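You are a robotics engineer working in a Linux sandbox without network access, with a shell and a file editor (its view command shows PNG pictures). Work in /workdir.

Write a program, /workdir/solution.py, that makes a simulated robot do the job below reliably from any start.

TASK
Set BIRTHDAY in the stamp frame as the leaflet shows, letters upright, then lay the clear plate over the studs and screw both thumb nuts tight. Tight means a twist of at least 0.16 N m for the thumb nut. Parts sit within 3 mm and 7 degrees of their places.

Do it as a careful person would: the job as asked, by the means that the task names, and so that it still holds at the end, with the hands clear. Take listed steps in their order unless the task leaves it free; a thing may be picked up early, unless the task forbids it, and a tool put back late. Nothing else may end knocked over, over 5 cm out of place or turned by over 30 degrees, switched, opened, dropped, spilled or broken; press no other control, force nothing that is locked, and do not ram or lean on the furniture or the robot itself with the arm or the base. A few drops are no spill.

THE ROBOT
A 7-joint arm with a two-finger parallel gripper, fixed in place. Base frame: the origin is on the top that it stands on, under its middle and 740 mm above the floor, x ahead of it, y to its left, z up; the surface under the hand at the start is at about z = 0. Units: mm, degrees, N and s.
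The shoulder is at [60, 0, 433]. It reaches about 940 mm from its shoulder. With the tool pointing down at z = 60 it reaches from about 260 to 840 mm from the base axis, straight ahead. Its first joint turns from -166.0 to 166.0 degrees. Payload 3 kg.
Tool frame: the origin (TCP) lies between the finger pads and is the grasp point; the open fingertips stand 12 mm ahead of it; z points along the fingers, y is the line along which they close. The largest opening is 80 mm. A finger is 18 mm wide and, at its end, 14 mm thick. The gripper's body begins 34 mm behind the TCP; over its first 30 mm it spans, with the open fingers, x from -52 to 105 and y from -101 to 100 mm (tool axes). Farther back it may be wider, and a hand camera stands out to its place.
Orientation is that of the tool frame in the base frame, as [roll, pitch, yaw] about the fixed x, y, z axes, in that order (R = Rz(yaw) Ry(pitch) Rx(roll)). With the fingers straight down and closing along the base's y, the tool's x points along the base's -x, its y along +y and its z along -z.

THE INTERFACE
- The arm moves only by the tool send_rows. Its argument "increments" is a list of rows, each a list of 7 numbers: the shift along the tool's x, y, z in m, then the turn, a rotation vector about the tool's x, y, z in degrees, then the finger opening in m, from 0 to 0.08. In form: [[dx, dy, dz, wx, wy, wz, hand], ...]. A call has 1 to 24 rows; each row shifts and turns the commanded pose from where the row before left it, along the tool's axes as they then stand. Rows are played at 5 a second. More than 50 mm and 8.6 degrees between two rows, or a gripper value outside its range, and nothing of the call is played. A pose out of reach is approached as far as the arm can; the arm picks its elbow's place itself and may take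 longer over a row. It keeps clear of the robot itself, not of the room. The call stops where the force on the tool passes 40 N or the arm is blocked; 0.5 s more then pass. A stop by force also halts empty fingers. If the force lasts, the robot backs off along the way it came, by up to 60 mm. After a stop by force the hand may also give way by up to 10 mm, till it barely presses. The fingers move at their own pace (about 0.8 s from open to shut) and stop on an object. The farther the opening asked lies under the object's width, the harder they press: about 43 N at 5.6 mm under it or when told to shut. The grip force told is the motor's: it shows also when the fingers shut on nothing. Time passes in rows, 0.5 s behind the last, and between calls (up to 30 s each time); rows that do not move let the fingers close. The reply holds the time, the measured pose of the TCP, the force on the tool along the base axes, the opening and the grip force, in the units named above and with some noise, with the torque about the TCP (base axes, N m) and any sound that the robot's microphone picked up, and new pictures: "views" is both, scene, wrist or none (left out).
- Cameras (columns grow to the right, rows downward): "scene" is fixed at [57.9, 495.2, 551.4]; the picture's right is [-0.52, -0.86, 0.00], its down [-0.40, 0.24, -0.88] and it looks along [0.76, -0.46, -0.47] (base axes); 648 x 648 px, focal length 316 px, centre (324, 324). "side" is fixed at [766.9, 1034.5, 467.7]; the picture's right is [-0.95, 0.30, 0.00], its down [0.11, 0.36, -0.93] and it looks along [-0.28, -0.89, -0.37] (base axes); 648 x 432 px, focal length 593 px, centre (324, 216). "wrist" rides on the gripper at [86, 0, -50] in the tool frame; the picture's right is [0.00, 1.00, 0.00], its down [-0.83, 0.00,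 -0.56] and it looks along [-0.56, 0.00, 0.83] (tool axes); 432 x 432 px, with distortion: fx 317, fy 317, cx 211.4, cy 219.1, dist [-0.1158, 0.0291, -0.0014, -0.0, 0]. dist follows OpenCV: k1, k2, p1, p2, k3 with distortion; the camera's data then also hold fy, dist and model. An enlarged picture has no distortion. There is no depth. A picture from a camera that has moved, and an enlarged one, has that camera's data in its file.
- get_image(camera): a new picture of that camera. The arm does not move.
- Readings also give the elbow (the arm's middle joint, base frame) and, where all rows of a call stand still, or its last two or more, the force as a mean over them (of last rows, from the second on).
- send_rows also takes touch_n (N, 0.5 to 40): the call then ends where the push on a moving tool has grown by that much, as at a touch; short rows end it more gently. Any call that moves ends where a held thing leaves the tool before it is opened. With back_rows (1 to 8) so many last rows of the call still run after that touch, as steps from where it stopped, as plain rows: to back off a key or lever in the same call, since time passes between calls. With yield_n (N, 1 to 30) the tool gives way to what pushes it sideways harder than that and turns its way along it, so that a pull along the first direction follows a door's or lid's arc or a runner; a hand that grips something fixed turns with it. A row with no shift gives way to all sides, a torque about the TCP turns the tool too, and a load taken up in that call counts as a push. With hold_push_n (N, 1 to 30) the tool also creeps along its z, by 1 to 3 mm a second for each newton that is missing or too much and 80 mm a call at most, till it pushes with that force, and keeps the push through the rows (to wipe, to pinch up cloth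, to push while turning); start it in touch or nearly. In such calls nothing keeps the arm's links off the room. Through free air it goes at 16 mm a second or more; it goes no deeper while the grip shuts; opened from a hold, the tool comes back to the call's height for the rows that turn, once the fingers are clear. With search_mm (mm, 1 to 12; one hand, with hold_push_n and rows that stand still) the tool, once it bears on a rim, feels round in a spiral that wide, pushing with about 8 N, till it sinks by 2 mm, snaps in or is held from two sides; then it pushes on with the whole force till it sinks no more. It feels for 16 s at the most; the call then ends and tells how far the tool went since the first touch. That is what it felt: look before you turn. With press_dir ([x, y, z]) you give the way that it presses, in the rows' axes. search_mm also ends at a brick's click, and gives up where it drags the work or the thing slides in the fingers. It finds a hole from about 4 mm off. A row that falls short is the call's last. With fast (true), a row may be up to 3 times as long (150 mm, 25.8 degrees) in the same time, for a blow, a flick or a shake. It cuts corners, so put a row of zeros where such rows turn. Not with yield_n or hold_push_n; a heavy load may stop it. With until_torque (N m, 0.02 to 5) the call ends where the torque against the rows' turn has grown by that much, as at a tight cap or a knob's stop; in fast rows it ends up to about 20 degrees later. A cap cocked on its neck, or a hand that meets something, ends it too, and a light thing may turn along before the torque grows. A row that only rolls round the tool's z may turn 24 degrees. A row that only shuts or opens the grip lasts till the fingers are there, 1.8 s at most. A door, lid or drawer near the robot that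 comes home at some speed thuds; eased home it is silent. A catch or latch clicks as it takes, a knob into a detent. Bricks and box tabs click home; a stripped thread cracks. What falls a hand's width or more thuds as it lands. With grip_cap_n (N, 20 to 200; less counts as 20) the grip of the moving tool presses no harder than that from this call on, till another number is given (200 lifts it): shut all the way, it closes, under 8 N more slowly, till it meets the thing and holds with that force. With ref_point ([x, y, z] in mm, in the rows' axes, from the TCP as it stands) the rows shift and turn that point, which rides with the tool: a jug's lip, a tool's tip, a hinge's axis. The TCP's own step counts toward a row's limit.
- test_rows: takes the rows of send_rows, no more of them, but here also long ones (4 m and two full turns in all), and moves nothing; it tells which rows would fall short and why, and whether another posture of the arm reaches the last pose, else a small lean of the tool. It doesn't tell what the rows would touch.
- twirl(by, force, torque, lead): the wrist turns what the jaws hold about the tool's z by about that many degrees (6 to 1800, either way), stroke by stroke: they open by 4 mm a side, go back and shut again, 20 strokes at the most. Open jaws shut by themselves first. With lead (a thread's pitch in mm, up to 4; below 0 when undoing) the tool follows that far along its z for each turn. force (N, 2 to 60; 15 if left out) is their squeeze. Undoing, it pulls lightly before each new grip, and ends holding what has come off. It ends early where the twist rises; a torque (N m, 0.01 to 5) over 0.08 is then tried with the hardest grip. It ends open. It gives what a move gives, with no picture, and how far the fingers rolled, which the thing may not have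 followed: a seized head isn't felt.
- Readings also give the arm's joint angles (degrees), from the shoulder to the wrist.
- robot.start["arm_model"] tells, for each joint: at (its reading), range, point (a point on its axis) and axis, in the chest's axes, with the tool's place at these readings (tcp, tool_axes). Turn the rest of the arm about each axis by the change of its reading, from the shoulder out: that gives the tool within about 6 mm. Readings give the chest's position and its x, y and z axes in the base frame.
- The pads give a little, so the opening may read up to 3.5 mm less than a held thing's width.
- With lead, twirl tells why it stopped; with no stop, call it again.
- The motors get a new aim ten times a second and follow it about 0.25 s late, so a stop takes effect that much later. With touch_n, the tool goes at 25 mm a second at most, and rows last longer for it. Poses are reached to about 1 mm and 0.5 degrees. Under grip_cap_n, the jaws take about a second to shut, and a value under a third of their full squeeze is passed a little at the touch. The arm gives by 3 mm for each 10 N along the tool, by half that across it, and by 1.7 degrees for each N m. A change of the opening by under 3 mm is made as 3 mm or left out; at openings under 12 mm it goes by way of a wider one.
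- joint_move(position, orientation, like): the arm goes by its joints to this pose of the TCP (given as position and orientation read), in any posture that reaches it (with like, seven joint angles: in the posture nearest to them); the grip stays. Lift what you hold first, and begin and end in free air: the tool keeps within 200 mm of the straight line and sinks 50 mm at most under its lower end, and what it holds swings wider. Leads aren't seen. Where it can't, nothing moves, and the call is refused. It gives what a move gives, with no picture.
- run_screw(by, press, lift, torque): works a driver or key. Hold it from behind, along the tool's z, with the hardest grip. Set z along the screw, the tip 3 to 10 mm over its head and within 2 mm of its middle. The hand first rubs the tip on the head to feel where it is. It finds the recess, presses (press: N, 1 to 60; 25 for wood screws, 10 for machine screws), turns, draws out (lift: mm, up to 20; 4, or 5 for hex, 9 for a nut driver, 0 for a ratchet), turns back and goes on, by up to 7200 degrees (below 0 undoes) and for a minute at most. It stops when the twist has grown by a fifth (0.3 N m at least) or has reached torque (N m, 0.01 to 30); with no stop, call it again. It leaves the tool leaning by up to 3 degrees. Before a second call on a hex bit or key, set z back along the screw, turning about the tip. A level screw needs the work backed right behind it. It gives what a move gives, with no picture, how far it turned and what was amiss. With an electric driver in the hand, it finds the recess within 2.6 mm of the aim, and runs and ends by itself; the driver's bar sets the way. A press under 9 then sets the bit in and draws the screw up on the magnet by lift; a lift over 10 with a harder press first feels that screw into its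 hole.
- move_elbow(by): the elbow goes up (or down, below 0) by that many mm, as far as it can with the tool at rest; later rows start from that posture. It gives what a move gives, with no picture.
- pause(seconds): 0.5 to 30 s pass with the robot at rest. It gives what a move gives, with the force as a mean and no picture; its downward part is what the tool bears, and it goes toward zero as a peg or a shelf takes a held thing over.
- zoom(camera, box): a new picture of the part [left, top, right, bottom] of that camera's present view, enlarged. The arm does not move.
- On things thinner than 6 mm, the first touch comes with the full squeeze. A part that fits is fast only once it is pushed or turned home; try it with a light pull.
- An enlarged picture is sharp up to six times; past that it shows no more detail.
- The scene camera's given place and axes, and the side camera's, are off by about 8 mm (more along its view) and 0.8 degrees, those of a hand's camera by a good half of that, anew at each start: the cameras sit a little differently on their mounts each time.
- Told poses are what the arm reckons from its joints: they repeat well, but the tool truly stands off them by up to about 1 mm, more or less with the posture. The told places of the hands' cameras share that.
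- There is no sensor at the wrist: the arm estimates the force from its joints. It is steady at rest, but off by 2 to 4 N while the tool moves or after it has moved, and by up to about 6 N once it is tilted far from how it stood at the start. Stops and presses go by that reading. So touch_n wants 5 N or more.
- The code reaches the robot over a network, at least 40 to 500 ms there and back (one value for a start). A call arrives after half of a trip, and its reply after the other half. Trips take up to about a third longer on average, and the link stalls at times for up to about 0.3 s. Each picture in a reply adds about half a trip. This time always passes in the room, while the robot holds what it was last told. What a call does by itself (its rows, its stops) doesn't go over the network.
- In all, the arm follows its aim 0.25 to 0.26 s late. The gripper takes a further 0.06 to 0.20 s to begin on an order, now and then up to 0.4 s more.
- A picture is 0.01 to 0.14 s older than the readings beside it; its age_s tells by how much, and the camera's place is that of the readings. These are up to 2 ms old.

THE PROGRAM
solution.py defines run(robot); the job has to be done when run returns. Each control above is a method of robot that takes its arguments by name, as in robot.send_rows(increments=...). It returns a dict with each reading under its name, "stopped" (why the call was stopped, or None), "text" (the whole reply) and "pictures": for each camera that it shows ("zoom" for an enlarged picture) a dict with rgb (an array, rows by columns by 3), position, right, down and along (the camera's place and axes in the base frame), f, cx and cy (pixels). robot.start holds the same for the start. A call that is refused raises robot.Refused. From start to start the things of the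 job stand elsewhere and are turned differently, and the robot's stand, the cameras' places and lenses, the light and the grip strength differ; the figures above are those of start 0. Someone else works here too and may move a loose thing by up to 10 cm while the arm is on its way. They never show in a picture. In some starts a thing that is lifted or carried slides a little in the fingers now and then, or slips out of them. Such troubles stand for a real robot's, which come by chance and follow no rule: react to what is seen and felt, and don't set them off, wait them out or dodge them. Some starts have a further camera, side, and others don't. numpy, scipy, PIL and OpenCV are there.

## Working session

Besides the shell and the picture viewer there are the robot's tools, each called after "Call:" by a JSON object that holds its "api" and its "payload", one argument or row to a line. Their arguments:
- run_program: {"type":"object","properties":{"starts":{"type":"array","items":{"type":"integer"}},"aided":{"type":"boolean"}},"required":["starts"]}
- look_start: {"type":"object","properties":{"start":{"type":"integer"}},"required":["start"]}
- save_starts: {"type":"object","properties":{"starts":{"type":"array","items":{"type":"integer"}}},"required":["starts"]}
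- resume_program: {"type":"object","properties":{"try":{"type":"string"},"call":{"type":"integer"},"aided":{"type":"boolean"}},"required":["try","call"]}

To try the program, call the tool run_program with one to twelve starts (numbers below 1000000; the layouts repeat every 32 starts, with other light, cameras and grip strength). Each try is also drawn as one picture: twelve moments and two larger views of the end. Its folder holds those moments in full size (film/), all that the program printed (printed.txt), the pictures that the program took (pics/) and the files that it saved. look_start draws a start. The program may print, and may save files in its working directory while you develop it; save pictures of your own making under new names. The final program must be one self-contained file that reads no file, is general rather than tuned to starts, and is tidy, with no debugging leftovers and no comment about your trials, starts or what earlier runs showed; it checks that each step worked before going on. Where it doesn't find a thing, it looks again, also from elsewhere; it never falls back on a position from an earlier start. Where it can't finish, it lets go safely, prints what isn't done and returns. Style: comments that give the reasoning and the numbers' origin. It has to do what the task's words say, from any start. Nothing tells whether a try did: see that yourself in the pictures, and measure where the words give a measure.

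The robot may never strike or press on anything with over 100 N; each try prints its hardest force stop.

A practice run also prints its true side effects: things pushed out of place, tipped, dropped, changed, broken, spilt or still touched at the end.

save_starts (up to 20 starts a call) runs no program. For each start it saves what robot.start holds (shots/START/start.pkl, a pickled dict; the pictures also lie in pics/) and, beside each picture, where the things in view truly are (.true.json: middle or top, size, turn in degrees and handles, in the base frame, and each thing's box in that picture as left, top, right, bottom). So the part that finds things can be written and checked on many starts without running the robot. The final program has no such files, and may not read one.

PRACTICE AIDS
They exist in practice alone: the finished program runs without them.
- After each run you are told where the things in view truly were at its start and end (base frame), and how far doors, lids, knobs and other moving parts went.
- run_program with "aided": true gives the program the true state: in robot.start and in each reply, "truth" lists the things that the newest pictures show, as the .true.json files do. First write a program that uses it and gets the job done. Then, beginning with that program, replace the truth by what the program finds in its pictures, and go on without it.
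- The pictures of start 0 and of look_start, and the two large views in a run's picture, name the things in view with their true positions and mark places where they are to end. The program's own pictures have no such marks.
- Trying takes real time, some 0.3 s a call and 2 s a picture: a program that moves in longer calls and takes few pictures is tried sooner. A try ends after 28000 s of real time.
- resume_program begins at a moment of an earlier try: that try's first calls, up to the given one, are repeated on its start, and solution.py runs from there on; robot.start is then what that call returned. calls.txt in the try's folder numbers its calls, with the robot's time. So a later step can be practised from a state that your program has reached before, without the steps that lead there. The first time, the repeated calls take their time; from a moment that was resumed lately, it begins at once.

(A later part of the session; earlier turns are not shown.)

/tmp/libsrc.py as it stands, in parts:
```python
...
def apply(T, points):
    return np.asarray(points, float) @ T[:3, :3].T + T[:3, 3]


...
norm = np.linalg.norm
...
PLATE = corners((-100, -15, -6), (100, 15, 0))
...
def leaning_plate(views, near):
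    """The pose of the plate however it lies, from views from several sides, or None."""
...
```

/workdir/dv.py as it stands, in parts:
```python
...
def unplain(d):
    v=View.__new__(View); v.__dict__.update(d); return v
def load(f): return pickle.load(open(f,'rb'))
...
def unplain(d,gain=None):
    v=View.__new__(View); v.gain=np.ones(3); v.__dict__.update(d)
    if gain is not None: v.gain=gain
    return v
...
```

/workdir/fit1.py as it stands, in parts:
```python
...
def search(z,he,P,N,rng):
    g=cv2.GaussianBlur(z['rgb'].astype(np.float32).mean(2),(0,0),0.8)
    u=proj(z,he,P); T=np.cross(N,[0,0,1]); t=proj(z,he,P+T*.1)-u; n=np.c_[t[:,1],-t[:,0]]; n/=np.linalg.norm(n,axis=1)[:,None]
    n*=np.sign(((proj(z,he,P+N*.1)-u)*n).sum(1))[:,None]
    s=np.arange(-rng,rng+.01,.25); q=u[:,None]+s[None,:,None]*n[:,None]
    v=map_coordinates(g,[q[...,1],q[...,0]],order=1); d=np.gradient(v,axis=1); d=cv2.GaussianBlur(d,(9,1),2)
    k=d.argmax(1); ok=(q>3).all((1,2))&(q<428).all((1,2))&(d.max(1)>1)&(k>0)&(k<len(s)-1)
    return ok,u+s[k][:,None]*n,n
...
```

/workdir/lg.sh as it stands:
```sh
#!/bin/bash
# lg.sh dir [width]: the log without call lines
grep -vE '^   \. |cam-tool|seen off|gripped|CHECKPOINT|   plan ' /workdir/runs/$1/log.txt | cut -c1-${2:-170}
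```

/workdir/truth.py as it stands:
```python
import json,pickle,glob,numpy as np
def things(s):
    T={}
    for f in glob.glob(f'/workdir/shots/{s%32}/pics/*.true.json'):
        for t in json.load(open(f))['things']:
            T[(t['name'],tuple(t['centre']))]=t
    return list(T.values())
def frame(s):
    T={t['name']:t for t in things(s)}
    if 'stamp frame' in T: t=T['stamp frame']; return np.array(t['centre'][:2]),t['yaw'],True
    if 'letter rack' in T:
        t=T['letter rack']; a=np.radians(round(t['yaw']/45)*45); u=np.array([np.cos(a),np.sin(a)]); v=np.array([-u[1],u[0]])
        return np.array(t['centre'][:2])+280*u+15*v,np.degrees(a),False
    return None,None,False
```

```bash
cd /workdir && for s in 26 28 1 30 31 0; do echo "=== $s"; ./lg.sh 036_start$s 130 | grep "TROUBLE\|FORCED\|DRAG\|ROUGH\|leaning\|RECOVERED\|FAILED\|found plate\|HARNESS" | uniq -c | cut -c4-140 | head -48; done
```

```text
=== 26
   1 found plate [331.19 557.66  24.  ] 90.0822837948512 0.0
   1 MOVE peg D stage cost 4.4 width 20.406166719492894 ROUGH tool in part [-1.54  6.9   2.43] lean 40 40 start 2.1 end 1.0 place 0.0 c
   1 FORCED DROP peg D [323.2 512.3  83.6]
   8 TROUBLE the peg D is not to be seen
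   1 FAILED peg D the peg D is not to be seen
   1 FORCED DROP first nut [ 79.4 679.3  83.4]
   1 RECOVERED first nut 92
   1 FAILED first nut the first nut has left the fingers
   1 FORCED DROP plate [228.2 370.7  74.1]
   1    leaning plate [278.08 426.69   3.51] 90.50761111413176 tilt 2.9 met 0.73 3
   1 found plate [278.23 426.7    6.51] 90.50761111413176 2.949825168417557
   1 DRAG plate [278.08 426.69  18.51] [-20.28  31.82   0.  ] 9
   1    leaning plate [259.53 458.79   3.95] 90.38462129484037 tilt 2.6 met 0.68 3
   1 found plate [260.39 458.79   6.  ] 90.36528675132108 0.0
   2 TROUBLE the plate has moved
   1 DRAG plate [259.42 499.82  18.  ] [ -3.92 -12.03   0.  ] 4
   1    leaning plate [256.24 448.03   4.31] 90.41616009599133 tilt 4.4 met 0.62 3
   1 found plate [256.47 448.06   7.3 ] 90.41616009599133 4.366234793561863
   1 DRAG plate [256.24 448.03  19.31] [-0.09 12.    0.  ] 4
   1    leaning plate [256.64 459.78   4.22] 90.41306659838463 tilt 3.8 met 0.66 3
   1 found plate [256.84 459.8    7.21] 90.41306659838463 3.8455863133024133
   1 DRAG plate [256.64 459.78  19.22] [-0.09 12.    0.  ] 4
   1    leaning plate [256.6  471.54   4.11] 90.48555857903207 tilt 4.0 met 0.61 3
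   1 found plate [256.81 471.57   7.11] 90.48555857903207 3.9906669993931714
   1 DRAG plate [256.6  471.54  19.11] [  0.1 -12.    0. ] 4
   1    leaning plate [257.52 461.36   4.29] 90.50299787811387 tilt 9.0 met 0.71 3
   1 found plate [257.99 461.39   7.26] 90.50299787811387 8.956454519438678
   1 DRAG plate [257.52 461.36  19.29] [-0.11 12.    0.  ] 4
   1    leaning plate [257.05 474.29   4.44] 91.0756963653799 tilt 9.3 met 0.71 3
   1 found plate [257.53 474.33   7.4 ] 91.0756963653799 9.302898377508889
   1 DRAG plate [257.05 474.29  19.44] [  0.23 -12.     0.  ] 4
   1    leaning plate [257.36 462.54   4.12] 91.05490468428724 tilt 8.8 met 0.70 3
   1 found plate [257.82 462.57   7.08] 91.05490468428724 8.769883157326142
   1 DRAG plate [257.36 462.54  19.12] [-0.22 12.    0.  ] 4
   1    leaning plate [258.37 474.39   4.05] 91.41550138363347 tilt 5.2 met 0.77 3
   1 found plate [258.64 474.41   7.04] 91.41550138363347 5.220703366730285
   1 DRAG plate [258.37 474.39  19.05] [  0.3 -12.    0. ] 4
   1 TROUBLE the plate did not stay as it was put down
   1    leaning plate [258.21 465.6    3.81] 91.35657773511055 tilt 6.6 met 0.72 3
   1 found plate [258.55 465.63   6.79] 91.35657773511055 6.554640570062471
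   1 DRAG plate [258.21 465.6   18.81] [-0.28 12.    0.  ] 4
   1    leaning plate [258.9  477.18   3.9 ] 91.27233042935718 tilt 4.3 met 0.76 3
   1 found plate [259.13 477.21   6.89] 91.27233042935718 4.323469359106913
   1 DRAG plate [258.9  477.18  18.9 ] [  0.27 -12.     0.  ] 4
   1    leaning plate [259.12 466.61   4.17] 91.41131850196102 tilt 4.1 met 0.69 3
   1 found plate [259.34 466.64   7.16] 91.41131850196102 4.126377020240539
   1 DRAG plate [259.12 466.61  19.17] [-0.3 12.   0. ] 4
   1    leaning plate [257.87 478.15   4.44] 91.46947490070103 tilt 6.7 met 0.69 3
=== 28
   1 found plate [592.95 230.42  24.  ] -0.09270910116508276 0.0
   1 MOVE peg D stage cost 3.2 width 19.5950820894685 ROUGH tool in part [ 0.7  -3.94  0.93] lean 29 29 start 1.8 end 0.7 place 0.0 cpu
   1 FORCED DROP peg D [662.1  49.1  84. ]
   1 RECOVERED peg D 19
   1 FORCED DROP peg D [548.7  56.6  83.7]
   1 RECOVERED peg D 19
   1 FORCED DROP first nut [509.2 202.5  84.1]
   1 TROUBLE the first nut is not to be seen
   1 TROUBLE the first nut is not where it was
   1 RECOVERED first nut 659
   1 FORCED DROP plate [660.5 156.3  88.1]
   1    leaning plate [627.38 203.69  21.38] 1.3661765275817286 tilt 0.9 met 0.81 3
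   1 found plate [635.48 207.36  15.  ] 1.0879329984580348 0.0
   1 TROUBLE the plate has moved
   1 RECOVERED plate 55
   1 FORCED DROP plate [713.5 124.6  84.4]
   1    leaning plate [749.52 168.66   3.96] 175.60522895775304 tilt 5.7 met 0.77 3
   1 found plate [749.52 168.37   6.94] 175.60522895775304 5.707371495485224
   1    leaning plate [749.46 168.74   3.88] 175.61688173313908 tilt 5.1 met 0.79 3
   1 found plate [749.46 168.47   6.87] 175.61688173313908 5.07995353036654
   1    leaning plate [749.56 169.01   3.74] 175.68001378415616 tilt 2.8 met 0.80 3
   1 found plate [749.6  169.16   6.74] 175.68001378415616 2.8167518289432527
   1    leaning plate [749.39 169.22   3.48] 175.66728583967443 tilt 3.2 met 0.80 3
   1 found plate [749.42 169.39   6.48] 175.66728583967443 3.2419687860296977
   1    leaning plate [749.4  168.76   3.46] 175.64039897656434 tilt 2.4 met 0.77 3
   1 found plate [749.59 168.93   6.  ] 175.67226904272104 8.537736462515939e-07
   1 TROUBLE the fingers met something 22 mm short of the plate
   1    leaning plate [749.47 168.97   3.68] 175.63849133852415 tilt 0.5 met 0.77 3
   1 found plate [749.99 169.15   6.  ] 175.66797262777263 8.537736462515939e-07
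   1 TROUBLE the fingers met something 21 mm short of the plate
   1    leaning plate [749.36 168.92   3.87] 175.66900151196086 tilt 2.1 met 0.80 3
   1 found plate [749.55 169.1    6.  ] 175.66605090494807 8.537736462515939e-07
   1 TROUBLE the fingers met something 8 mm short of the plate
   1    leaning plate [749.5  168.67   3.71] 175.57097501727992 tilt 5.4 met 0.78 3
   1 found plate [749.49 168.38   6.69] 175.57097501727992 5.393045314318268
=== 1
   1    leaning plate [592.85 125.54  21.07] 44.86295845700494 tilt 3.8 met 0.73 3
   1 found plate [592.99 125.41  24.06] 44.86295845700494 3.7800990873026747
   1 FORCED DROP peg A [560.7 144.9  83.9]
   1 MOVE peg A stage cost 0.9 width 27.144407535186186 ROUGH tool in part [-7.15  3.49 -5.14] lean 0 0 start 0.0 end 0.0 place 0.0 cpu
   1 MOVE peg A stage cost 0.9 width 26.675404323279984 ROUGH tool in part [-7.24  3.26 -4.99] lean 0 0 start 0.0 end 0.0 place 0.0 cpu
   1 MOVE peg A stage cost 0.9 width 27.014471740346366 ROUGH tool in part [-7.01  3.72 -5.01] lean 0 0 start 0.0 end 0.0 place 0.0 cpu
   1 MOVE peg A stage cost 0.9 width 25.876244199211406 ROUGH tool in part [ 4.54  6.52 -5.09] lean 0 0 start 0.0 end 0.0 place 0.0 cpu
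   1 TROUBLE the fingers closed to 28.4 mm on the peg A
   1 MOVE peg A stage cost 1.1 width 33.781936422708185 ROUGH tool in part [ 6.68  5.15 -6.26] lean 0 0 start 0.0 end 0.0 place 0.0 cpu
   1 MOVE peg A stage cost 0.9 width 28.0803306646808 ROUGH tool in part [ 7.07  3.56 -4.86] lean 0 0 start 0.0 end 0.0 place 0.0 cpu 7
   1 MOVE peg A stage cost 0.9 width 26.946794818490876 ROUGH tool in part [ 7.11  3.5  -4.88] lean 0 0 start 0.0 end 0.0 place 0.0 cpu
   1 MOVE peg A stage cost 0.9 width 27.149038151991302 ROUGH tool in part [ 7.04  3.61 -4.79] lean 0 0 start 0.0 end 0.0 place 0.0 cpu
   1 TROUBLE the fingers closed to 28.4 mm on the peg A
   1 MOVE peg A stage cost 0.9 width 26.979530241443882 ROUGH tool in part [ 7.1   3.52 -4.89] lean 0 0 start 0.0 end 0.0 place 0.0 cpu
   1 RECOVERED peg A 837
   1 FORCED DROP peg A [675.5 230.5  84.1]
   1 RECOVERED peg A 109
   1 FORCED DROP first nut [549.1  58.6  83.6]
   8 TROUBLE the first nut is not to be seen
   1 FAILED first nut the first nut is not to be seen
   1    leaning plate [347.79 394.93   3.88] 53.55386596897007 tilt 6.0 met 0.60 3
   1 found plate [348.04 394.74   6.86] 53.55386596897007 6.017012298207886
   1 DRAG plate [347.79 394.93  18.88] [-7.13 -9.65  0.  ] 4
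   1    leaning plate [340.34 387.39   3.77] 53.58294109503633 tilt 5.9 met 0.58 3
   1 found plate [340.59 387.21   6.76] 53.58294109503633 5.8894013412991795
   1 DRAG plate [340.34 387.39  18.77] [-7.12 -9.66  0.  ] 4
   1    leaning plate [335.49 379.07   3.67] 53.785184568007686 tilt 4.1 met 0.60 3
   1 found plate [335.67 378.95   6.66] 53.785184568007686 4.105022778270293
   1 DRAG plate [335.49 379.07  18.67] [-7.09 -9.68  0.  ] 4
   1    leaning plate [327.6  370.62   4.08] 53.74541813700955 tilt 6.2 met 0.54 3
   1 found plate [327.87 370.44   7.06] 53.74541813700955 6.162529761286112
   1 DRAG plate [327.6  370.62  19.08] [-7.1  -9.68  0.  ] 4
   1    leaning plate [321.74 362.92   2.83] 53.83655582470021 tilt 1.7 met 0.56 3
   1 found plate [310.66 348.43   6.  ] 53.881445714840396 8.537736462515939e-07
   1 FORCED DROP plate [429.3  94.5  71.5]
   1    leaning plate [505.05 106.09   8.2 ] 44.797751978722495 tilt 23.1 met 0.85 3
   1 found plate [504.22 106.92  10.96] 44.797751978722495 23.10923335162494
   1 DRAG plate [505.05 106.09  23.2 ] [-90.83 -90.19   0.  ] 33
   1    leaning plate [415.3   18.74   8.16] 45.05791828385844 tilt 20.5 met 0.83 3
   1 found plate [414.55  19.47  10.97] 45.05791828385844 20.453463318371856
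   1 DRAG plate [415.3   18.74  23.16] [-8.48 -8.49  0.  ] 4
   1    leaning plate [410.25  11.29   7.68] 45.22246036101833 tilt 20.6 met 0.80 3
   1 found plate [409.5   12.03  10.49] 45.22246036101833 20.59813967153714
   1 DRAG plate [410.25  11.29  22.68] [-8.45 -8.52  0.  ] 4
   1    leaning plate [401.85   3.44   3.7 ] 45.261454513580915 tilt 3.5 met 0.71 3
   1 found plate [401.72   3.57   6.69] 45.261454513580915 3.506673455754131
   1 DRAG plate [401.85   3.44  18.7 ] [-11.29  -5.71   0.  ] 4
   1    leaning plate [395.54  -1.96   5.01] 45.52804600775284 tilt 12.9 met 0.66 3
=== 30
   1 found plate [330.89 507.78  24.  ] 89.88605419206418 0.0
   1 FORCED DROP peg H [206.6 691.   83.4]
   1 RECOVERED peg H 16
   1 FORCED DROP peg H [291.7 512.9  84. ]
   1 MOVE peg H stage cost 1.3 width 37.93842852796591 ROUGH tool in part [ -8.91   2.72 -13.66] lean 0 0 start 0.0 end 0.0 place 0.0 c
   1 RECOVERED peg H 198
   1 FORCED DROP first nut [139.2 569.8  83.2]
   1 RECOVERED first nut 98
   1 FORCED DROP plate [215.5 299.3  76.4]
   1 found plate [253.75 379.38  24.  ] 91.64129799596016 8.537736462515939e-07
   1 TROUBLE the plate is not where it was
   1    leaning plate [252.23 375.24  22.91] 89.35782619659949 tilt 11.5 met 0.69 3
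   1 found plate [252.42 375.8   25.85] 89.35782619659949 11.470717526225378
   1    leaning plate [ 49.3  476.87   3.72] 91.00691422071748 tilt 4.4 met 0.74 3
   1 found plate [ 49.53 476.9    6.71] 91.00691422071748 4.428040247733734
   1 DRAG plate [ 49.3  476.87  18.72] [  0.21 -12.     0.  ] 4
   1    leaning plate [ 49.01 466.85   3.56] 91.04816041323807 tilt 1.4 met 0.74 3
   1 found plate [ 48.78 467.5    6.  ] 91.11226754374293 0.0
   1 RECOVERED plate 168
   1 FORCED DROP plate [192.4 306.7  80.6]
   1    leaning plate [131.69 345.15   3.88] 90.12300496738573 tilt 3.8 met 0.73 3
   1 found plate [131.88 345.16   6.87] 90.12300496738573 3.7670807424268693
   1 DRAG plate [131.69 345.15  18.88] [  0.03 -12.     0.  ] 4
   1    leaning plate [133.03 335.66   3.68] 90.21118406057529 tilt 0.5 met 0.79 3
   1 found plate [133.07 335.68   6.  ] 90.19824920196805 0.0
   1 RECOVERED plate 109
   1 FORCED DROP plate [222.8 326.5  70. ]
   1    leaning plate [251.35 367.91   7.44] 89.23102194644218 tilt 12.8 met 0.78 3
   1 found plate [252.02 367.93  10.37] 89.23102194644218 12.762711268572273
   1    leaning plate [251.49 367.78   7.65] 89.24410759288085 tilt 13.1 met 0.76 3
   1 found plate [252.18 367.8   10.58] 89.24410759288085 13.127214693891194
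   1    leaning plate [251.64 367.64   7.18] 89.24211782248989 tilt 12.6 met 0.78 3
   1 found plate [252.29 367.66  10.1 ] 89.24211782248989 12.634292395413345
   1    leaning plate [251.44 367.89   7.5 ] 89.25577867343249 tilt 12.8 met 0.77 3
   1 found plate [252.1  367.92  10.43] 89.25577867343249 12.75211512176118
   1    leaning plate [251.59 367.88   7.22] 89.24617087519039 tilt 12.7 met 0.78 3
   1 found plate [252.25 367.9   10.15] 89.24617087519039 12.737426947367346
   1    leaning plate [251.49 367.74   7.49] 89.24062641867823 tilt 12.9 met 0.77 3
   1 found plate [252.16 367.76  10.41] 89.24062641867823 12.93339763465717
   1    leaning plate [251.56 367.9    7.25] 89.26372416330314 tilt 12.8 met 0.76 3
   1 found plate [252.22 367.92  10.18] 89.26372416330314 12.823255441376167
   1    leaning plate [251.44 367.95   7.24] 89.24855713745012 tilt 12.7 met 0.76 3
   1 found plate [252.1  367.97  10.16] 89.24855713745012 12.70610110702431
=== 31
   1 found plate [385.64 464.73  24.  ] 90.06284279262944 0.0
   1 FORCED DROP peg A [285.  533.9  84. ]
   1 MOVE peg A stage cost 0.9 width 25.786421096279582 ROUGH tool in part [-4.1  6.7 -4.5] lean 0 0 start 0.0 end 0.0 place 0.0 cpu 24
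   1 RECOVERED peg A 250
   1 FORCED DROP peg A [298.5 436.5  83.7]
   1 RECOVERED peg A 21
   1 FORCED DROP first nut [294.  600.4  84.3]
   1 RECOVERED first nut 25
   1 FORCED DROP plate [347.8 389.2  91.5]
   1    leaning plate [374.41 433.48  21.41] 89.90506159292258 tilt 5.8 met 0.77 3
   1 found plate [374.71 433.48  24.39] 89.90506159292258 5.810057885086718
   1    leaning plate [-61.57 604.93   3.98] 71.13422179297247 tilt 9.3 met 0.65 3
   1 found plate [-61.11 604.77   6.94] 71.13422179297247 9.304100792716195
   1 DRAG plate [-61.57 604.93  18.98] [ -3.88 -11.36   0.  ] 4
   1    leaning plate [-65.2  595.92   2.52] 70.97886099279266 tilt 5.8 met 0.67 3
   1 found plate [-65.49 596.02   5.51] 70.97886099279266 5.7872586562329635
   1 DRAG plate [-65.2  595.92  17.52] [ -3.91 -11.34   0.  ] 4
   1    leaning plate [-69.62 586.57   2.47] 71.3247528357895 tilt 4.5 met 0.66 3
   1 found plate [-69.84 586.64   5.46] 71.3247528357895 4.535993068190875
   1 DRAG plate [-69.62 586.57  17.47] [ -3.84 -11.37   0.  ] 4
   1    leaning plate [-73.38 576.24   2.67] 71.29607074539274 tilt 6.4 met 0.67 3
   1 found plate [-73.7  576.35   5.65] 71.29607074539274 6.37407814246288
   1 DRAG plate [-73.38 576.24  17.67] [ -3.85 -11.37   0.  ] 4
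   1    leaning plate [-76.4  567.74   2.41] 71.25512523782389 tilt 6.0 met 0.67 3
   1 found plate [-76.7  567.84   5.39] 71.25512523782389 5.973904158324666
   1 DRAG plate [-76.4  567.74  17.41] [ -3.86 -11.36   0.  ] 4
   1    leaning plate [-79.24 558.83   2.5 ] 71.23684048132678 tilt 6.3 met 0.69 3
   1 found plate [-79.55 558.94   5.49] 71.23684048132678 6.288681510490563
   1 DRAG plate [-79.24 558.83  17.5 ] [ -3.86 -11.36   0.  ] 4
   1    leaning plate [-82.73 552.94   2.46] 71.23102980443049 tilt 6.9 met 0.68 3
   1 found plate [-83.07 553.05   5.44] 71.23102980443049 6.878787889005811
   1 DRAG plate [-82.73 552.94  17.46] [ -3.86 -11.36   0.  ] 4
   1 TROUBLE the plate did not stay as it was put down
   1    leaning plate [-86.13 543.82   2.49] 71.22873496533848 tilt 4.9 met 0.63 3
   1 found plate [-86.37 543.9    5.48] 71.22873496533848 4.8901857244312685
   1 DRAG plate [-86.13 543.82  17.49] [ -3.86 -11.36   0.  ] 4
   1    leaning plate [-88.74 532.93   2.77] 71.12310106313132 tilt 6.8 met 0.68 3
   1 found plate [-89.07 533.04   5.75] 71.12310106313132 6.776150609806525
   1 DRAG plate [-88.74 532.93  17.77] [ -3.88 -11.35   0.  ] 4
   1    leaning plate [-93.96 523.53   2.85] 71.1515469418136 tilt 5.7 met 0.63 3
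   1 found plate [-94.24 523.63   5.83] 71.1515469418136 5.675409952641431
   1 DRAG plate [-93.96 523.53  17.85] [ -3.88 -11.36   0.  ] 4
   1    leaning plate [-97.15 514.56   2.63] 71.20705496816403 tilt 8.1 met 0.71 3
   1 found plate [-97.55 514.7    5.6 ] 71.20705496816403 8.12386334425417
   1 DRAG plate [-97.15 514.56  17.63] [ -3.87 -11.36   0.  ] 4
   1    leaning plate [-101.48  503.39    2.79] 71.18759757988138 tilt 5.9 met 0.64 3
   1 found plate [-101.77  503.49    5.77] 71.18759757988138 5.910017914034614
   1 DRAG plate [-101.48  503.39   17.79] [ -3.87 -11.36   0.  ] 4
=== 0
   1    leaning plate [605.59  87.69  20.92] 46.95454802052005 tilt 4.1 met 0.72 3
   1 found plate [605.76  87.55  23.91] 46.95454802052005 4.113176262845327
   1 MOVE peg H stage cost 2.6 width 21.452126916902877 ROUGH tool in part [1.1  3.84 0.93] lean 29 29 start 1.1 end 0.7 place 0.0 cpu 
   1 FORCED DROP peg H [512.9 221.7  84. ]
   1 MOVE peg H stage cost 1.3 width 32.99693903874064 ROUGH tool in part [ 8.15 -3.02 -7.05] lean 0 0 start 0.2 end 0.0 place 0.0 cpu 
   1 RECOVERED peg H 192
   1 FORCED DROP peg H [526.9 262.9  84.4]
   1 TROUBLE the arm was stopped: stopped in row 14: the held thing left the tool; the commanded pose is now the measured one
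   7 TROUBLE the peg H is not to be seen
   1 FAILED peg H the peg H is not to be seen
   1 FORCED DROP first nut [621.6 157.9  84.2]
   1 RECOVERED first nut 24
   1    leaning plate [351.56 460.88   3.11] 57.691376587607344 tilt 4.1 met 0.80 3
   1 found plate [351.76 460.79   6.1 ] 57.691376587607344 4.144975353145973
   1 DRAG plate [351.56 460.88  18.11] [ -6.41 -10.14   0.  ] 4
   1    leaning plate [344.43 450.96   2.97] 58.15551577057808 tilt 5.1 met 0.80 3
   1 found plate [344.66 450.83   5.96] 58.15551577057808 5.05220039278319
   1 DRAG plate [344.43 450.96  17.97] [ -6.33 -10.19   0.  ] 4
   1    leaning plate [340.37 441.56   3.21] 57.9323817892803 tilt 4.8 met 0.79 3
   1 found plate [340.59 441.45   6.2 ] 57.9323817892803 4.755590944416111
   1 DRAG plate [340.37 441.56  18.21] [ -6.37 -10.17   0.  ] 4
   1    leaning plate [334.64 434.41   2.59] 58.03125951333842 tilt 4.9 met 0.80 3
   1 found plate [334.87 434.29   5.58] 58.03125951333842 4.8652535298736845
   1 DRAG plate [334.64 434.41  17.59] [ -6.35 -10.18   0.  ] 4
   1    leaning plate [328.79 426.14   2.93] 58.10250994055185 tilt 4.8 met 0.78 3
   1 found plate [329.01 426.02   5.92] 58.10250994055185 4.844981028200801
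   1 DRAG plate [328.79 426.14  17.93] [ -6.34 -10.19   0.  ] 4
   1    leaning plate [323.74 416.48   2.78] 58.120825203935325 tilt 4.8 met 0.81 3
   1 found plate [323.96 416.36   5.77] 58.120825203935325 4.831752756803857
   1 DRAG plate [323.74 416.48  17.78] [ -6.34 -10.19   0.  ] 4
   1    leaning plate [316.96 407.75   3.02] 58.16323048740367 tilt 5.5 met 0.80 3
   1 found plate [317.2  407.61   6.01] 58.16323048740367 5.467742772743064
   1 DRAG plate [316.96 407.75  18.02] [ -6.33 -10.19   0.  ] 4
   1 TROUBLE the plate did not stay as it was put down
   1    leaning plate [312.92 400.96   2.86] 58.03449364797995 tilt 4.2 met 0.82 3
   1 found plate [313.11 400.85   5.85] 58.03449364797995 4.176043211507586
   1 DRAG plate [312.92 400.96  17.86] [ -6.35 -10.18   0.  ] 4
   1    leaning plate [305.99 392.22   3.04] 58.32656164878323 tilt 3.7 met 0.79 3
   1 found plate [306.16 392.13   6.03] 58.32656164878323 3.749098708329644
   1 DRAG plate [305.99 392.22  18.04] [ -6.3  -10.21   0.  ] 4
   1    leaning plate [300.93 383.03   2.91] 58.37483150638559 tilt 4.7 met 0.79 3
   1 found plate [301.15 382.91   5.9 ] 58.37483150638559 4.707476322141295
   1 DRAG plate [300.93 383.03  17.91] [ -6.29 -10.22   0.  ] 4
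   1    leaning plate [293.96 374.26   3.01] 58.42816690153439 tilt 4.8 met 0.80 3
   1 found plate [294.18 374.14   6.  ] 58.42816690153439 4.7701015803496185
   1 DRAG plate [293.96 374.26  18.01] [ -6.28 -10.22   0.  ] 4
   1    leaning plate [287.79 365.31   2.74] 58.45640062882668 tilt 4.7 met 0.80 3
   1 found plate [288.   365.19   5.73] 58.45640062882668 4.74510900976706
```

```bash
cd /workdir && for s in 4 11 12 16 21 25; do echo "=== $s"; ./lg.sh 036_start$s 110 | grep "TROUBLE\|FORCED\|RECOVERED\|FAILED\|HARNESS\|force" | uniq -c | cut -c6-110 | head -24; done; echo; echo REAL DROPS; grep -l "held thing left" runs/0{25,31,32,33,34}_start*/log.txt | while read f; do awk -v f=$f '/gripped/{g=$2" "$3; n++} /^   \. .*held thing left/{printf "%s pick#%d %s | ", f, n, g}' $f; done | sed 's/runs\///g; s/\/log.txt//g'
```

```text
=== 4
 1 FORCED DROP peg R [248.  313.5  84.4]
 1 RECOVERED peg R 74
 1 FORCED DROP peg R [441.2 516.3  83.5]
 1 RECOVERED peg R 18
 1 FORCED DROP first nut [187.4 436.7  83.2]
 2 TROUBLE the first nut is not to be seen
 1 RECOVERED first nut 627
 1 FORCED DROP plate [338.  453.6  73.2]
 1 RECOVERED plate 94
 1 FORCED DROP plate [387.1 470.   78.1]
 1 TROUBLE the plate is not where it was
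 1 TROUBLE the fingertips did not meet the plate
 1 TROUBLE the plate is not where it was
 1 TROUBLE the fingertips did not meet the plate
 2 TROUBLE the plate is not where it was
=== 11
 1 FORCED DROP peg T [757.2  87.4  83.9]
 1 RECOVERED peg T 134
 1 FORCED DROP peg T [524.2 227.6  84.2]
 1 RECOVERED peg T 127
 1 FORCED DROP first nut [463.8 145.2  83.6]
 1 RECOVERED first nut 17
 1 FORCED DROP plate [515.8 191.6  83.5]
 1 TROUBLE the plate did not stay as it was put down
 1 RECOVERED plate 717
 1 FORCED DROP plate [615.3 171.3  68.8]
 1 RECOVERED plate 18
 1 FORCED DROP plate [519.1 181.2  76.1]
 8 TROUBLE the plate did not stay as it was put down
 1 FAILED plate the plate did not stay as it was put down
=== 12
 1 FORCED DROP peg T [  85.7 -391.7   84.5]
 1 RECOVERED peg T 19
 1 FORCED DROP peg T [  43.4 -412.8   84.4]
 1 RECOVERED peg T 189
 1 FORCED DROP first nut [  59.1 -539.5   82.9]
 4 TROUBLE the first nut is not to be seen
 1 TROUBLE the first nut is not where it was
 1 RECOVERED first nut 1501
 1 FORCED DROP plate [  58.4 -431.6   88. ]
 8 TROUBLE the plate did not stay as it was put down
 1 FAILED plate the plate did not stay as it was put down
=== 16
 1 FORCED DROP peg R [413.1  89.6  84.1]
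 1 RECOVERED peg R 81
 1 FORCED DROP peg R [525.7 355.4  84.3]
 1 RECOVERED peg R 16
 1 FORCED DROP first nut [653.7 326.7  84.7]
 1 RECOVERED first nut 158
 1 FORCED DROP plate [579.6 138.4  82.6]
 4 TROUBLE the plate did not stay as it was put down
 1 RECOVERED plate 1631
 1 FORCED DROP plate [448.9 120.8  78. ]
 1 TROUBLE the plate is not where it was
 1 TROUBLE the plate did not stay as it was put down
 1 RECOVERED plate 718
 1 FORCED DROP plate [479.5 145.8  80.8]
=== 21
 1 FORCED DROP peg R [572.5 187.4  83.5]
 1 RECOVERED peg R 120
 1 FORCED DROP peg R [585.7 249.5  83.7]
 1 RECOVERED peg R 12
 1 FORCED DROP first nut [603.7 126.1  83.8]
 1 RECOVERED first nut 24
 1 FORCED DROP plate [411.4 139.7  76.8]
 1 RECOVERED plate 317
 1 FORCED DROP plate [444.5 101.3  85.2]
 1 TROUBLE the plate did not stay as it was put down
 1 RECOVERED plate 698
 1 FORCED DROP plate [447.9 141.6  77.5]
 1 TROUBLE the plate did not stay as it was put down
 1 RECOVERED plate 402
 1 FORCED DROP plate [488.3 132.6  69.9]
 1 TROUBLE the plate did not stay as it was put down
 1 RECOVERED plate 749
 1 FORCED DROP plate [605.  181.2  86.4]
=== 25
 1 FORCED DROP peg D [282.9 347.6  83.8]
 1 RECOVERED peg D 21
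 1 FORCED DROP peg D [188.7 432.6  83.9]
 1 TROUBLE there is no clear way for the hand
 1 TROUBLE the arm was stopped: stopped in row 10: the held thing left the tool; the commanded pose is no
 1 RECOVERED peg D 229
 1 FORCED DROP first nut [279.2 508.6  84.6]
 1 RECOVERED first nut 20
 1 FORCED DROP plate [277.1 492.5  83.7]
 7 TROUBLE the plate did not stay as it was put down
 1 TROUBLE the arm was stopped: a pose was out of reach
 1 FAILED plate the arm was stopped: a pose was out of reach

REAL DROPS
025_start0 pick#7 peg D | 025_start0 pick#13 second nut | 025_start14 pick#10 first nut | 025_start8 pick#11 second nut | 033_start17 pick#11 plate off | 033_start29 pick#13 frame off | 033_start29 pick#14 frame off | 033_start6 pick#12 frame off | 034_start9 pick#2 peg Y | 034_start9 pick#6 peg H | 034_start9 pick#12 peg B | 034_start9 pick#16 second nut | 
```

```bash
cd /workdir && cat dv.py && ls runs/036_start*/plate*.pkl | wc -l && head -c 600 runs/036_start0/truth.txt && echo && ./lg.sh 036_start31 170 | tail -22 && grep -n "clamp plate" runs/036_start31/truth.txt | tail -3 | grep -o "^[0-9]*:[0-9]*\|clear clamp plate[^;]*"
```

```text
# offline loader: builds the library parts as a module
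import glob,pickle,numpy as np,cv2
_src=''.join(open(f).read() for f in sorted(glob.glob('/workdir/src/[a-m]_*.py')))
exec(compile(_src,'libsrc','exec'))
open('/tmp/libsrc.py','w').write(_src)
import truth
np.set_printoptions(precision=2,suppress=True,linewidth=170)
def dbg(*a): print(*a)
def keep(*a): pass
def unplain(d):
    v=View.__new__(View); v.__dict__.update(d); return v
def load(f): return pickle.load(open(f,'rb'))
def save(f,img):
    if img.ndim==2: img=np.dstack([img]*3)
    cv2.imwrite(f,np.clip(img,0,255).astype(np.uint8)[...,::-1])
import json
def picfile(f):
    d=json.load(open(f[:-4]+'.json')); d['rgb']=cv2.imread(f)[...,::-1].copy(); return d
def surveys():
    out={}
    for f in sorted(glob.glob('/workdir/runs/01[1-9]_start*/survey.pkl')): out[int(f.split('start')[1].split('/')[0])]=f[:-10]
    return out
def unplain(d,gain=None):
    v=View.__new__(View); v.gain=np.ones(3); v.__dict__.update(d)
    if gain is not None: v.gain=gain
    return v
def gain_of(S,frame):
    px=[]
    for w,_,_ in S:
        im,sh=unplain(w).flatten(frame@pose((-80,-140,-28.5)),(200,70),4); p=im[sh]; px.append(p[p.max(1)<250])
    px=np.vstack(px).astype(float)+1; return TABLE_COLOUR/np.median(px/px[:,1:2],0)
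LET=dict(zip('red orange yellow green teal blue purple pink'.split(),'BIRTHDAY'))
def draw(im,v,T,bodies,c=(0,255,0)):
    for b in bodies:
        cv2.polylines(im,[cv2.convexHull((v.project(apply(T,b))*8).astype(np.int32))],True,c,1,cv2.LINE_AA,3)
def grid(r,c): r=r+[r[0]*0]*(-len(r)%c); return np.vstack([np.hstack(r[i:i+c]) for i in range(0,len(r),c)])
import pickle as _p, time as _time
def bench_of(f):
    class U(_p.Unpickler):
        def persistent_load(s,p): return None
        def find_class(s,m,n): return globals()[n] if n in globals() and m.split('.')[0] not in('numpy','scipy','collections') else super().find_class(m,n)
    return U(open('/workdir/runs/'+f,'rb')).load()
499
1 teal letter peg [847.0, 283.0, 17.0] 136.0 0; red letter peg [853.0, 228.0, 17.0] -176.0 0; pink letter peg [674.0, 459.0, 17.0] 179.0 0; green letter peg [790.0, 189.0, 17.0] -31.0 0; purple letter peg [727.0, 193.0, 17.0] 21.0 0; yellow letter peg [475.0, 306.0, 17.0] -20.0 0; orange letter peg [495.0, 351.0, 17.0] -50.0 0; blue letter peg [530.0, 421.0, 17.0] -137.0 0; clear clamp plate [606.0, 88.0, 21.0] -133.0 0; thumb nut [488.0, -91.0, 16.0] -128.0 0; thumb nut [657.0, 27.0, 7.0] 111.0 0; birthday stamp leaflet [772.0, -41.0, 133.0] -135.0 0; green brush head [320.0, -225.0, 34.0] 45
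DRAG plate [-97.15 514.56  17.63] [ -3.87 -11.36   0.  ] 4
   leaning plate [-101.48  503.39    2.79] 71.18759757988138 tilt 5.9 met 0.64 3
found plate [-101.77  503.49    5.77] 71.18759757988138 5.910017914034614
DRAG plate [-101.48  503.39   17.79] [ -3.87 -11.36   0.  ] 4
   leaning plate [-105.35  493.78    2.5 ] 71.09786683951748 tilt 8.3 met 0.72 3
found plate [-105.76  493.92    5.47] 71.09786683951748 8.320575736692794
DRAG plate [-105.35  493.78   17.5 ] [ -3.89 -11.35   0.  ] 4
   leaning plate [-108.58  484.9     2.92] 71.08012688594347 tilt 7.4 met 0.71 3
found plate [-108.94  485.02    5.9 ] 71.08012688594347 7.4498495074378726
DRAG plate [-108.58  484.9    17.92] [ -3.89 -11.35   0.  ] 4
   leaning plate [-112.43  474.78    2.95] 71.15010232217934 tilt 5.9 met 0.68 3
found plate [-112.72  474.88    5.94] 71.15010232217934 5.907817684785813
DRAG plate [-112.43  474.78   17.95] [ -3.88 -11.36   0.  ] 4
TROUBLE the plate did not stay as it was put down
TROUBLE there is no clear way for the hand
TROUBLE there is no clear way for the hand
TROUBLE there is no clear way for the hand
TROUBLE there is no clear way for the hand
TROUBLE there is no clear way for the hand
TROUBLE there is no clear way for the hand
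FAILED plate there is no clear way for the hand
real time 1320 cpu 175
668:668
clear clamp plate [-162.0, 751.0, -737.0] 114.0 0
669:669
clear clamp plate [-162.0, 751.0, -737.0] 114.0 0
670:670
clear clamp plate [-162.0, 751.0, -737.0] 114.0 0
```

View /workdir/runs/036_start31/film.png

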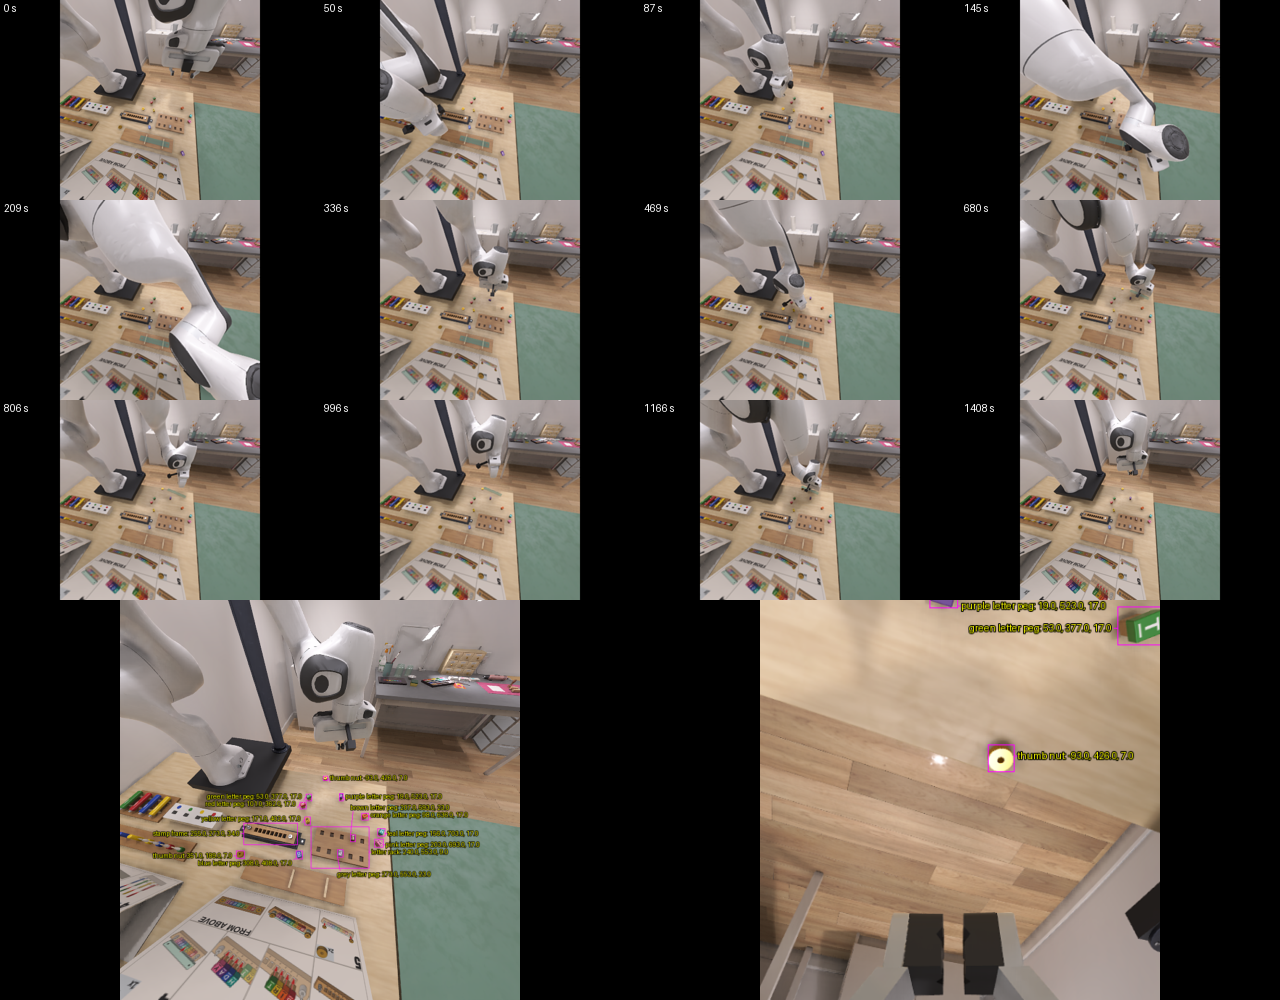

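```bash
cd /workdir && cat > /tmp/pl1.py <<'E'
from dv import *
import re,multiprocessing as mp
def dbg(*a): pass
import dv; dv.dbg=dbg
def tr(d,n):
    best=None
    for l in open(d+'/truth.txt'):
        k=int(l.split()[0])
        if k>n: break
        m=re.search(r'clear clamp plate \[([^\]]*)\] (\S+) ([^;\s]+)',l)
        if m: best=(np.array(eval(m[1])),float(m[2]),float(m[3]))
    return best
def one(f):
    d,n=f.rsplit('/',1); n=int(n[5:-4]); views,rough,T=load(f); views=[unplain(v) for v in views]
    L=leaning_plate(views,rough[:3,3]); return f,tr(d,n),L,T
if __name__=='__main__':
    fs=sorted(glob.glob('runs/036_start*/plate*.pkl'),key=lambda f:(f.split('/')[1],int(f.split('plate')[1][:-4])))
    keepf=[];last=None
    for f in fs:
        t=tr(f.rsplit('/',1)[0],int(f.split('plate')[1][:-4]))
        if last is None or norm(t[0]-last[0])>45 or abs(t[2]-last[2])>2 or abs(t[0][2]-last[0][2])>0.5: keepf.append(f); last=t
    print(len(keepf))
    R=mp.Pool(8).map(one,keepf); pickle.dump(R,open('/tmp/pl1.pkl','wb'))
    for f,t,L,T in R:
        s='none' if L is None else 'err %s slope %.1f roll %.1f low %.1f'%(apply(L,(0,0,-3))-t[0],np.degrees(np.arcsin(L[2,0])),np.degrees(np.arcsin(L[2,1])),apply(L,PLATE)[:,2].min())
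        print(f[14:-4],'z',t[0][2],'tilt',t[2],s,'| level',None if T is None else (apply(T,(0,0,-3))-t[0]).round(0))
E
nproc; PYTHONPATH=/workdir:$PYTHONPATH timeout 560 python /tmp/pl1.py
```

```text
2
70
0/plate89 z 21.0 tilt 0.0 err [-0.41 -0.31 -0.08] slope -0.2 roll 4.1 low 16.6 | level [ 6.  2. -9.]
0/plate1050 z 3.0 tilt 0.0 err [ 0.56 -0.12  0.11] slope -0.4 roll 4.1 low -1.7 | level [ 1. -0.  0.]
0/plate1146 z 3.0 tilt 0.0 err [ 0.74 -0.52 -0.22] slope -0.2 roll 4.8 low -1.8 | level [ 1. -0.  0.]
0/plate1256 z 3.0 tilt 0.0 err [-0.04  0.26  0.01] slope -0.2 roll 4.8 low -1.6 | level [0. 0. 0.]
0/plate1377 z 3.0 tilt 0.0 err [-0.02 -0.29  0.07] slope -0.0 roll 6.8 low -1.7 | level [-0. -0.  0.]
1/plate87 z 21.0 tilt 0.0 err [ 0.85 -0.46  0.07] slope -0.1 roll 3.8 low 16.9 | level [ 4. -1. -9.]
1/plate1761 z 3.0 tilt 0.0 err [ 9.79 12.93  0.88] slope 0.1 roll 6.0 low -0.8 | level [-1. -1.  0.]
1/plate1871 z 8.0 tilt 21.0 err [1.05 1.09 0.2 ] slope 0.1 roll -23.1 low -0.6 | level [14. 12. -5.]
1/plate1895 z 7.0 tilt 18.0 err [0.3  0.74 1.16] slope 0.1 roll -20.5 low -0.1 | level [ 1.  1. -4.]
1/plate1937 z 3.0 tilt 0.0 err [-0.15  0.44  0.7 ] slope -0.0 roll -3.5 low -0.2 | level None
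11/plate345 z 21.0 tilt 0.0 err [0.15 0.26 0.53] slope 0.0 roll 4.8 low 17.3 | level [ 7.  4. -9.]
11/plate376 z 3.0 tilt 0.0 err [-0.53  1.09  0.03] slope -0.1 roll -5.0 low -1.4 | level [-1.  1.  0.]
11/plate480 z 3.0 tilt 0.0 err [-0.9   0.54  0.5 ] slope -0.0 roll -6.1 low -1.1 | level [-1.  1.  0.]
11/plate587 z 3.0 tilt 0.0 err [-0.49 -0.09  1.22] slope -0.2 roll -5.4 low -0.5 | level [-1.  0.  0.]
11/plate725 z 3.0 tilt 180.0 err [-0.58  1.05  0.2 ] slope -0.4 roll -7.6 low -2.4 | level [-1.  1.  0.]
11/plate746 z 3.0 tilt 180.0 err [-0.08  0.75 -0.04] slope -0.2 roll -4.5 low -1.5 | level [-1.  1.  0.]
11/plate882 z 3.0 tilt 180.0 err [0.09 0.53 0.02] slope -0.2 roll -3.5 low -1.3 | level [0. 1. 0.]
12/plate1193 z 3.0 tilt 180.0 err [0.4  0.25 0.3 ] slope -0.1 roll 11.1 low -2.7 | level [-1. -0.  0.]
12/plate1232 z 3.0 tilt 180.0 err [ 0.19  1.19 -1.21] slope -0.0 roll -1.1 low -1.6 | level None
12/plate1539 z 3.0 tilt 180.0 err [ 0.85  0.12 -0.18] slope 0.0 roll -9.1 low -2.6 | level None
16/plate306 z 21.0 tilt 0.0 err [1.09 0.38 0.83] slope 0.0 roll -4.4 low 17.6 | level [ 8.  1. -9.]
16/plate337 z 3.0 tilt 0.0 err [0.69 1.33 0.24] slope -0.1 roll 4.4 low -1.0 | level [1. 1. 0.]
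16/plate433 z 3.0 tilt 0.0 err [1.58 0.76 0.42] slope -0.2 roll 5.8 low -1.4 | level [2. 1. 0.]
16/plate532 z 3.0 tilt 0.0 err [1.23 0.6  0.09] slope -0.1 roll 5.4 low -1.5 | level [1. 1. 0.]
16/plate647 z 3.0 tilt 0.0 err [1.71 0.4  0.63] slope -0.2 roll 4.9 low -1.0 | level [2. 0. 0.]
16/plate754 z 3.0 tilt 0.0 err [0.79 0.34 0.73] slope 0.1 roll 4.5 low -0.7 | level [1. 0. 0.]
16/plate865 z 3.0 tilt 0.0 err [ 0.85 -0.03  0.37] slope 0.3 roll 4.7 low -1.4 | level [ 1. -0.  0.]
16/plate972 z 3.0 tilt 0.0 err [1.34 0.41 0.23] slope 0.2 roll 3.8 low -1.1 | level [1. 1. 0.]
16/plate1100 z 29.0 tilt 5.0 err [0.1  0.19 0.81] slope -4.4 roll -1.8 low 18.6 | level [ 3. -0. -8.]
16/plate1133 z 3.0 tilt 0.0 err [1.41 0.61 0.99] slope -0.4 roll 3.6 low -0.6 | level [2. 1. 0.]
16/plate1230 z 3.0 tilt 0.0 err [1.69 0.96 0.63] slope -0.4 roll 3.1 low -0.8 | level [2. 1. 0.]
16/plate1335 z 3.0 tilt 0.0 err [1.22 0.25 0.32] slope -0.3 roll 4.9 low -1.4 | level [1. 0. 0.]
16/plate1459 z 6.0 tilt 168.0 err [0.98 0.47 1.25] slope -0.2 roll 13.2 low 0.5 | level None
21/plate281 z 6.0 tilt 8.0 err [-0.87  1.44  0.54] slope -1.0 roll 11.0 low -1.1 | level None
21/plate301 z 3.0 tilt 0.0 err [-0.17  0.24  2.15] slope -0.3 roll -9.5 low -0.8 | level None
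21/plate403 z 3.0 tilt 0.0 err [-0.19  0.36  0.4 ] slope -0.1 roll 1.9 low -0.2 | level [0. 0. 0.]
21/plate436 z 3.0 tilt 0.0 err [-0.1   0.72  0.66] slope -0.2 roll 10.1 low -2.2 | level None
21/plate459 z 3.0 tilt 0.0 err [-0.55  0.69  1.7 ] slope -0.1 roll -7.1 low -0.3 | level None
21/plate561 z 3.0 tilt 0.0 err [-0.15  0.43  0.42] slope -0.3 roll 6.1 low -1.7 | level None
21/plate649 z 3.0 tilt 0.0 err [-0.28  0.09 -0.29] slope -0.0 roll 9.1 low -2.7 | level [-0. -0.  0.]
21/plate766 z 3.0 tilt 180.0 err [-0.8   1.06  1.21] slope 0.0 roll -7.1 low -0.7 | level None
21/plate823 z 3.0 tilt 180.0 err [-0.74  0.09  0.28] slope -0.2 roll 7.2 low -1.8 | level None
21/plate931 z 3.0 tilt 180.0 err [-0.63 -0.19  0.17] slope -0.2 roll 1.2 low -0.4 | level [-1. -1.  0.]
21/plate962 z 3.0 tilt 180.0 err [-0.68  0.53  2.  ] slope -0.5 roll -9.7 low -1.3 | level None
21/plate982 z 3.0 tilt 180.0 err [-0.55  0.16  2.42] slope -0.1 roll -13.4 low -1.1 | level None
21/plate1087 z 3.0 tilt 180.0 err [-1.01  0.25  1.49] slope 0.1 roll -12.1 low -1.8 | level None
21/plate1213 z 3.0 tilt 180.0 err [-0.84  0.42  0.17] slope -0.1 roll 10.0 low -2.5 | level [-0.  0.  0.]
21/plate1304 z 3.0 tilt 0.0 err [0.18 0.78 0.73] slope -0.0 roll 10.9 low -2.1 | level [0. 1. 0.]
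25/plate298 z 3.0 tilt 180.0 err [-0.88  1.02 -0.2 ] slope -0.1 roll -6.5 low -2.0 | level None
25/plate317 z 3.0 tilt 180.0 err [-0.56  0.47 -0.47] slope -0.1 roll -4.8 low -2.0 | level None
25/plate415 z 3.0 tilt 180.0 err [-0.32  0.95 -0.31] slope -0.1 roll -6.4 low -2.2 | level None
25/plate593 z 3.0 tilt 180.0 err [-0.31  0.14 -0.43] slope -0.1 roll -6.2 low -2.3 | level None
25/plate1491 z 3.0 tilt 180.0 err [31.14 35.2  -0.01] slope 0.0 roll -9.4 low -2.4 | level None
26/plate2842 z 3.0 tilt 180.0 err [ 1.08 -0.31  0.51] slope -0.1 roll 2.9 low -0.5 | level None
26/plate2929 z 3.0 tilt 180.0 err [0.6  0.54 1.11] slope -0.5 roll 4.0 low -0.8 | level [1. 0. 0.]
28/plate571 z 21.0 tilt 0.0 err [ 0.38 -0.31  0.38] slope -0.4 roll 0.8 low 17.5 | level [ 8.  3. -9.]
28/plate606 z 3.0 tilt 180.0 err [ 0.52 -0.34  0.96] slope 0.4 roll -5.7 low -1.3 | level None
30/plate349 z 22.0 tilt 11.0 err [ 0.23 -0.76  0.91] slope -10.9 roll 3.6 low 0.1 | level [ 1.  2. -1.]
30/plate379 z 3.0 tilt 0.0 err [ 0.3  -0.13  0.72] slope -0.4 roll 4.4 low -1.1 | level [0. 0. 0.]
30/plate432 z 3.0 tilt 0.0 err [-0.31  0.15  0.88] slope -0.3 roll 3.8 low -0.6 | level [-0.  1.  0.]
30/plate491 z 6.0 tilt 13.0 err [-0.65 -0.09  1.44] slope -0.7 roll 12.7 low -0.0 | level [-11.  -2.  38.]
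31/plate308 z 21.0 tilt 0.0 err [0.41 0.48 0.41] slope 0.1 roll 5.8 low 16.8 | level [ 4.  4. -9.]
31/plate339 z 3.0 tilt 0.0 err [-0.57 -0.07  0.98] slope 0.1 roll 9.3 low -1.6 | level None
31/plate435 z 3.0 tilt 0.0 err [-0.24  0.83 -0.5 ] slope 0.0 roll -6.3 low -2.1 | level None
31/plate531 z 3.0 tilt 0.0 err [-1.15  0.56 -0.37] slope 0.0 roll -8.1 low -2.5 | level None
4/plate82 z 21.0 tilt 0.0 err [0.4  0.25 0.3 ] slope 0.1 roll 6.6 low 16.4 | level [ 4.  7. -9.]
4/plate603 z 3.0 tilt 0.0 none | level [-0.  2.  0.]
4/plate633 z 21.0 tilt 0.0 err [ 0.33 -0.39 -0.88] slope 0.3 roll 5.6 low 15.2 | level [-2.  5. -9.]
4/plate663 z 3.0 tilt 0.0 none | level [0. 2. 0.]
4/plate690 z 15.0 tilt 90.0 none | level None
```

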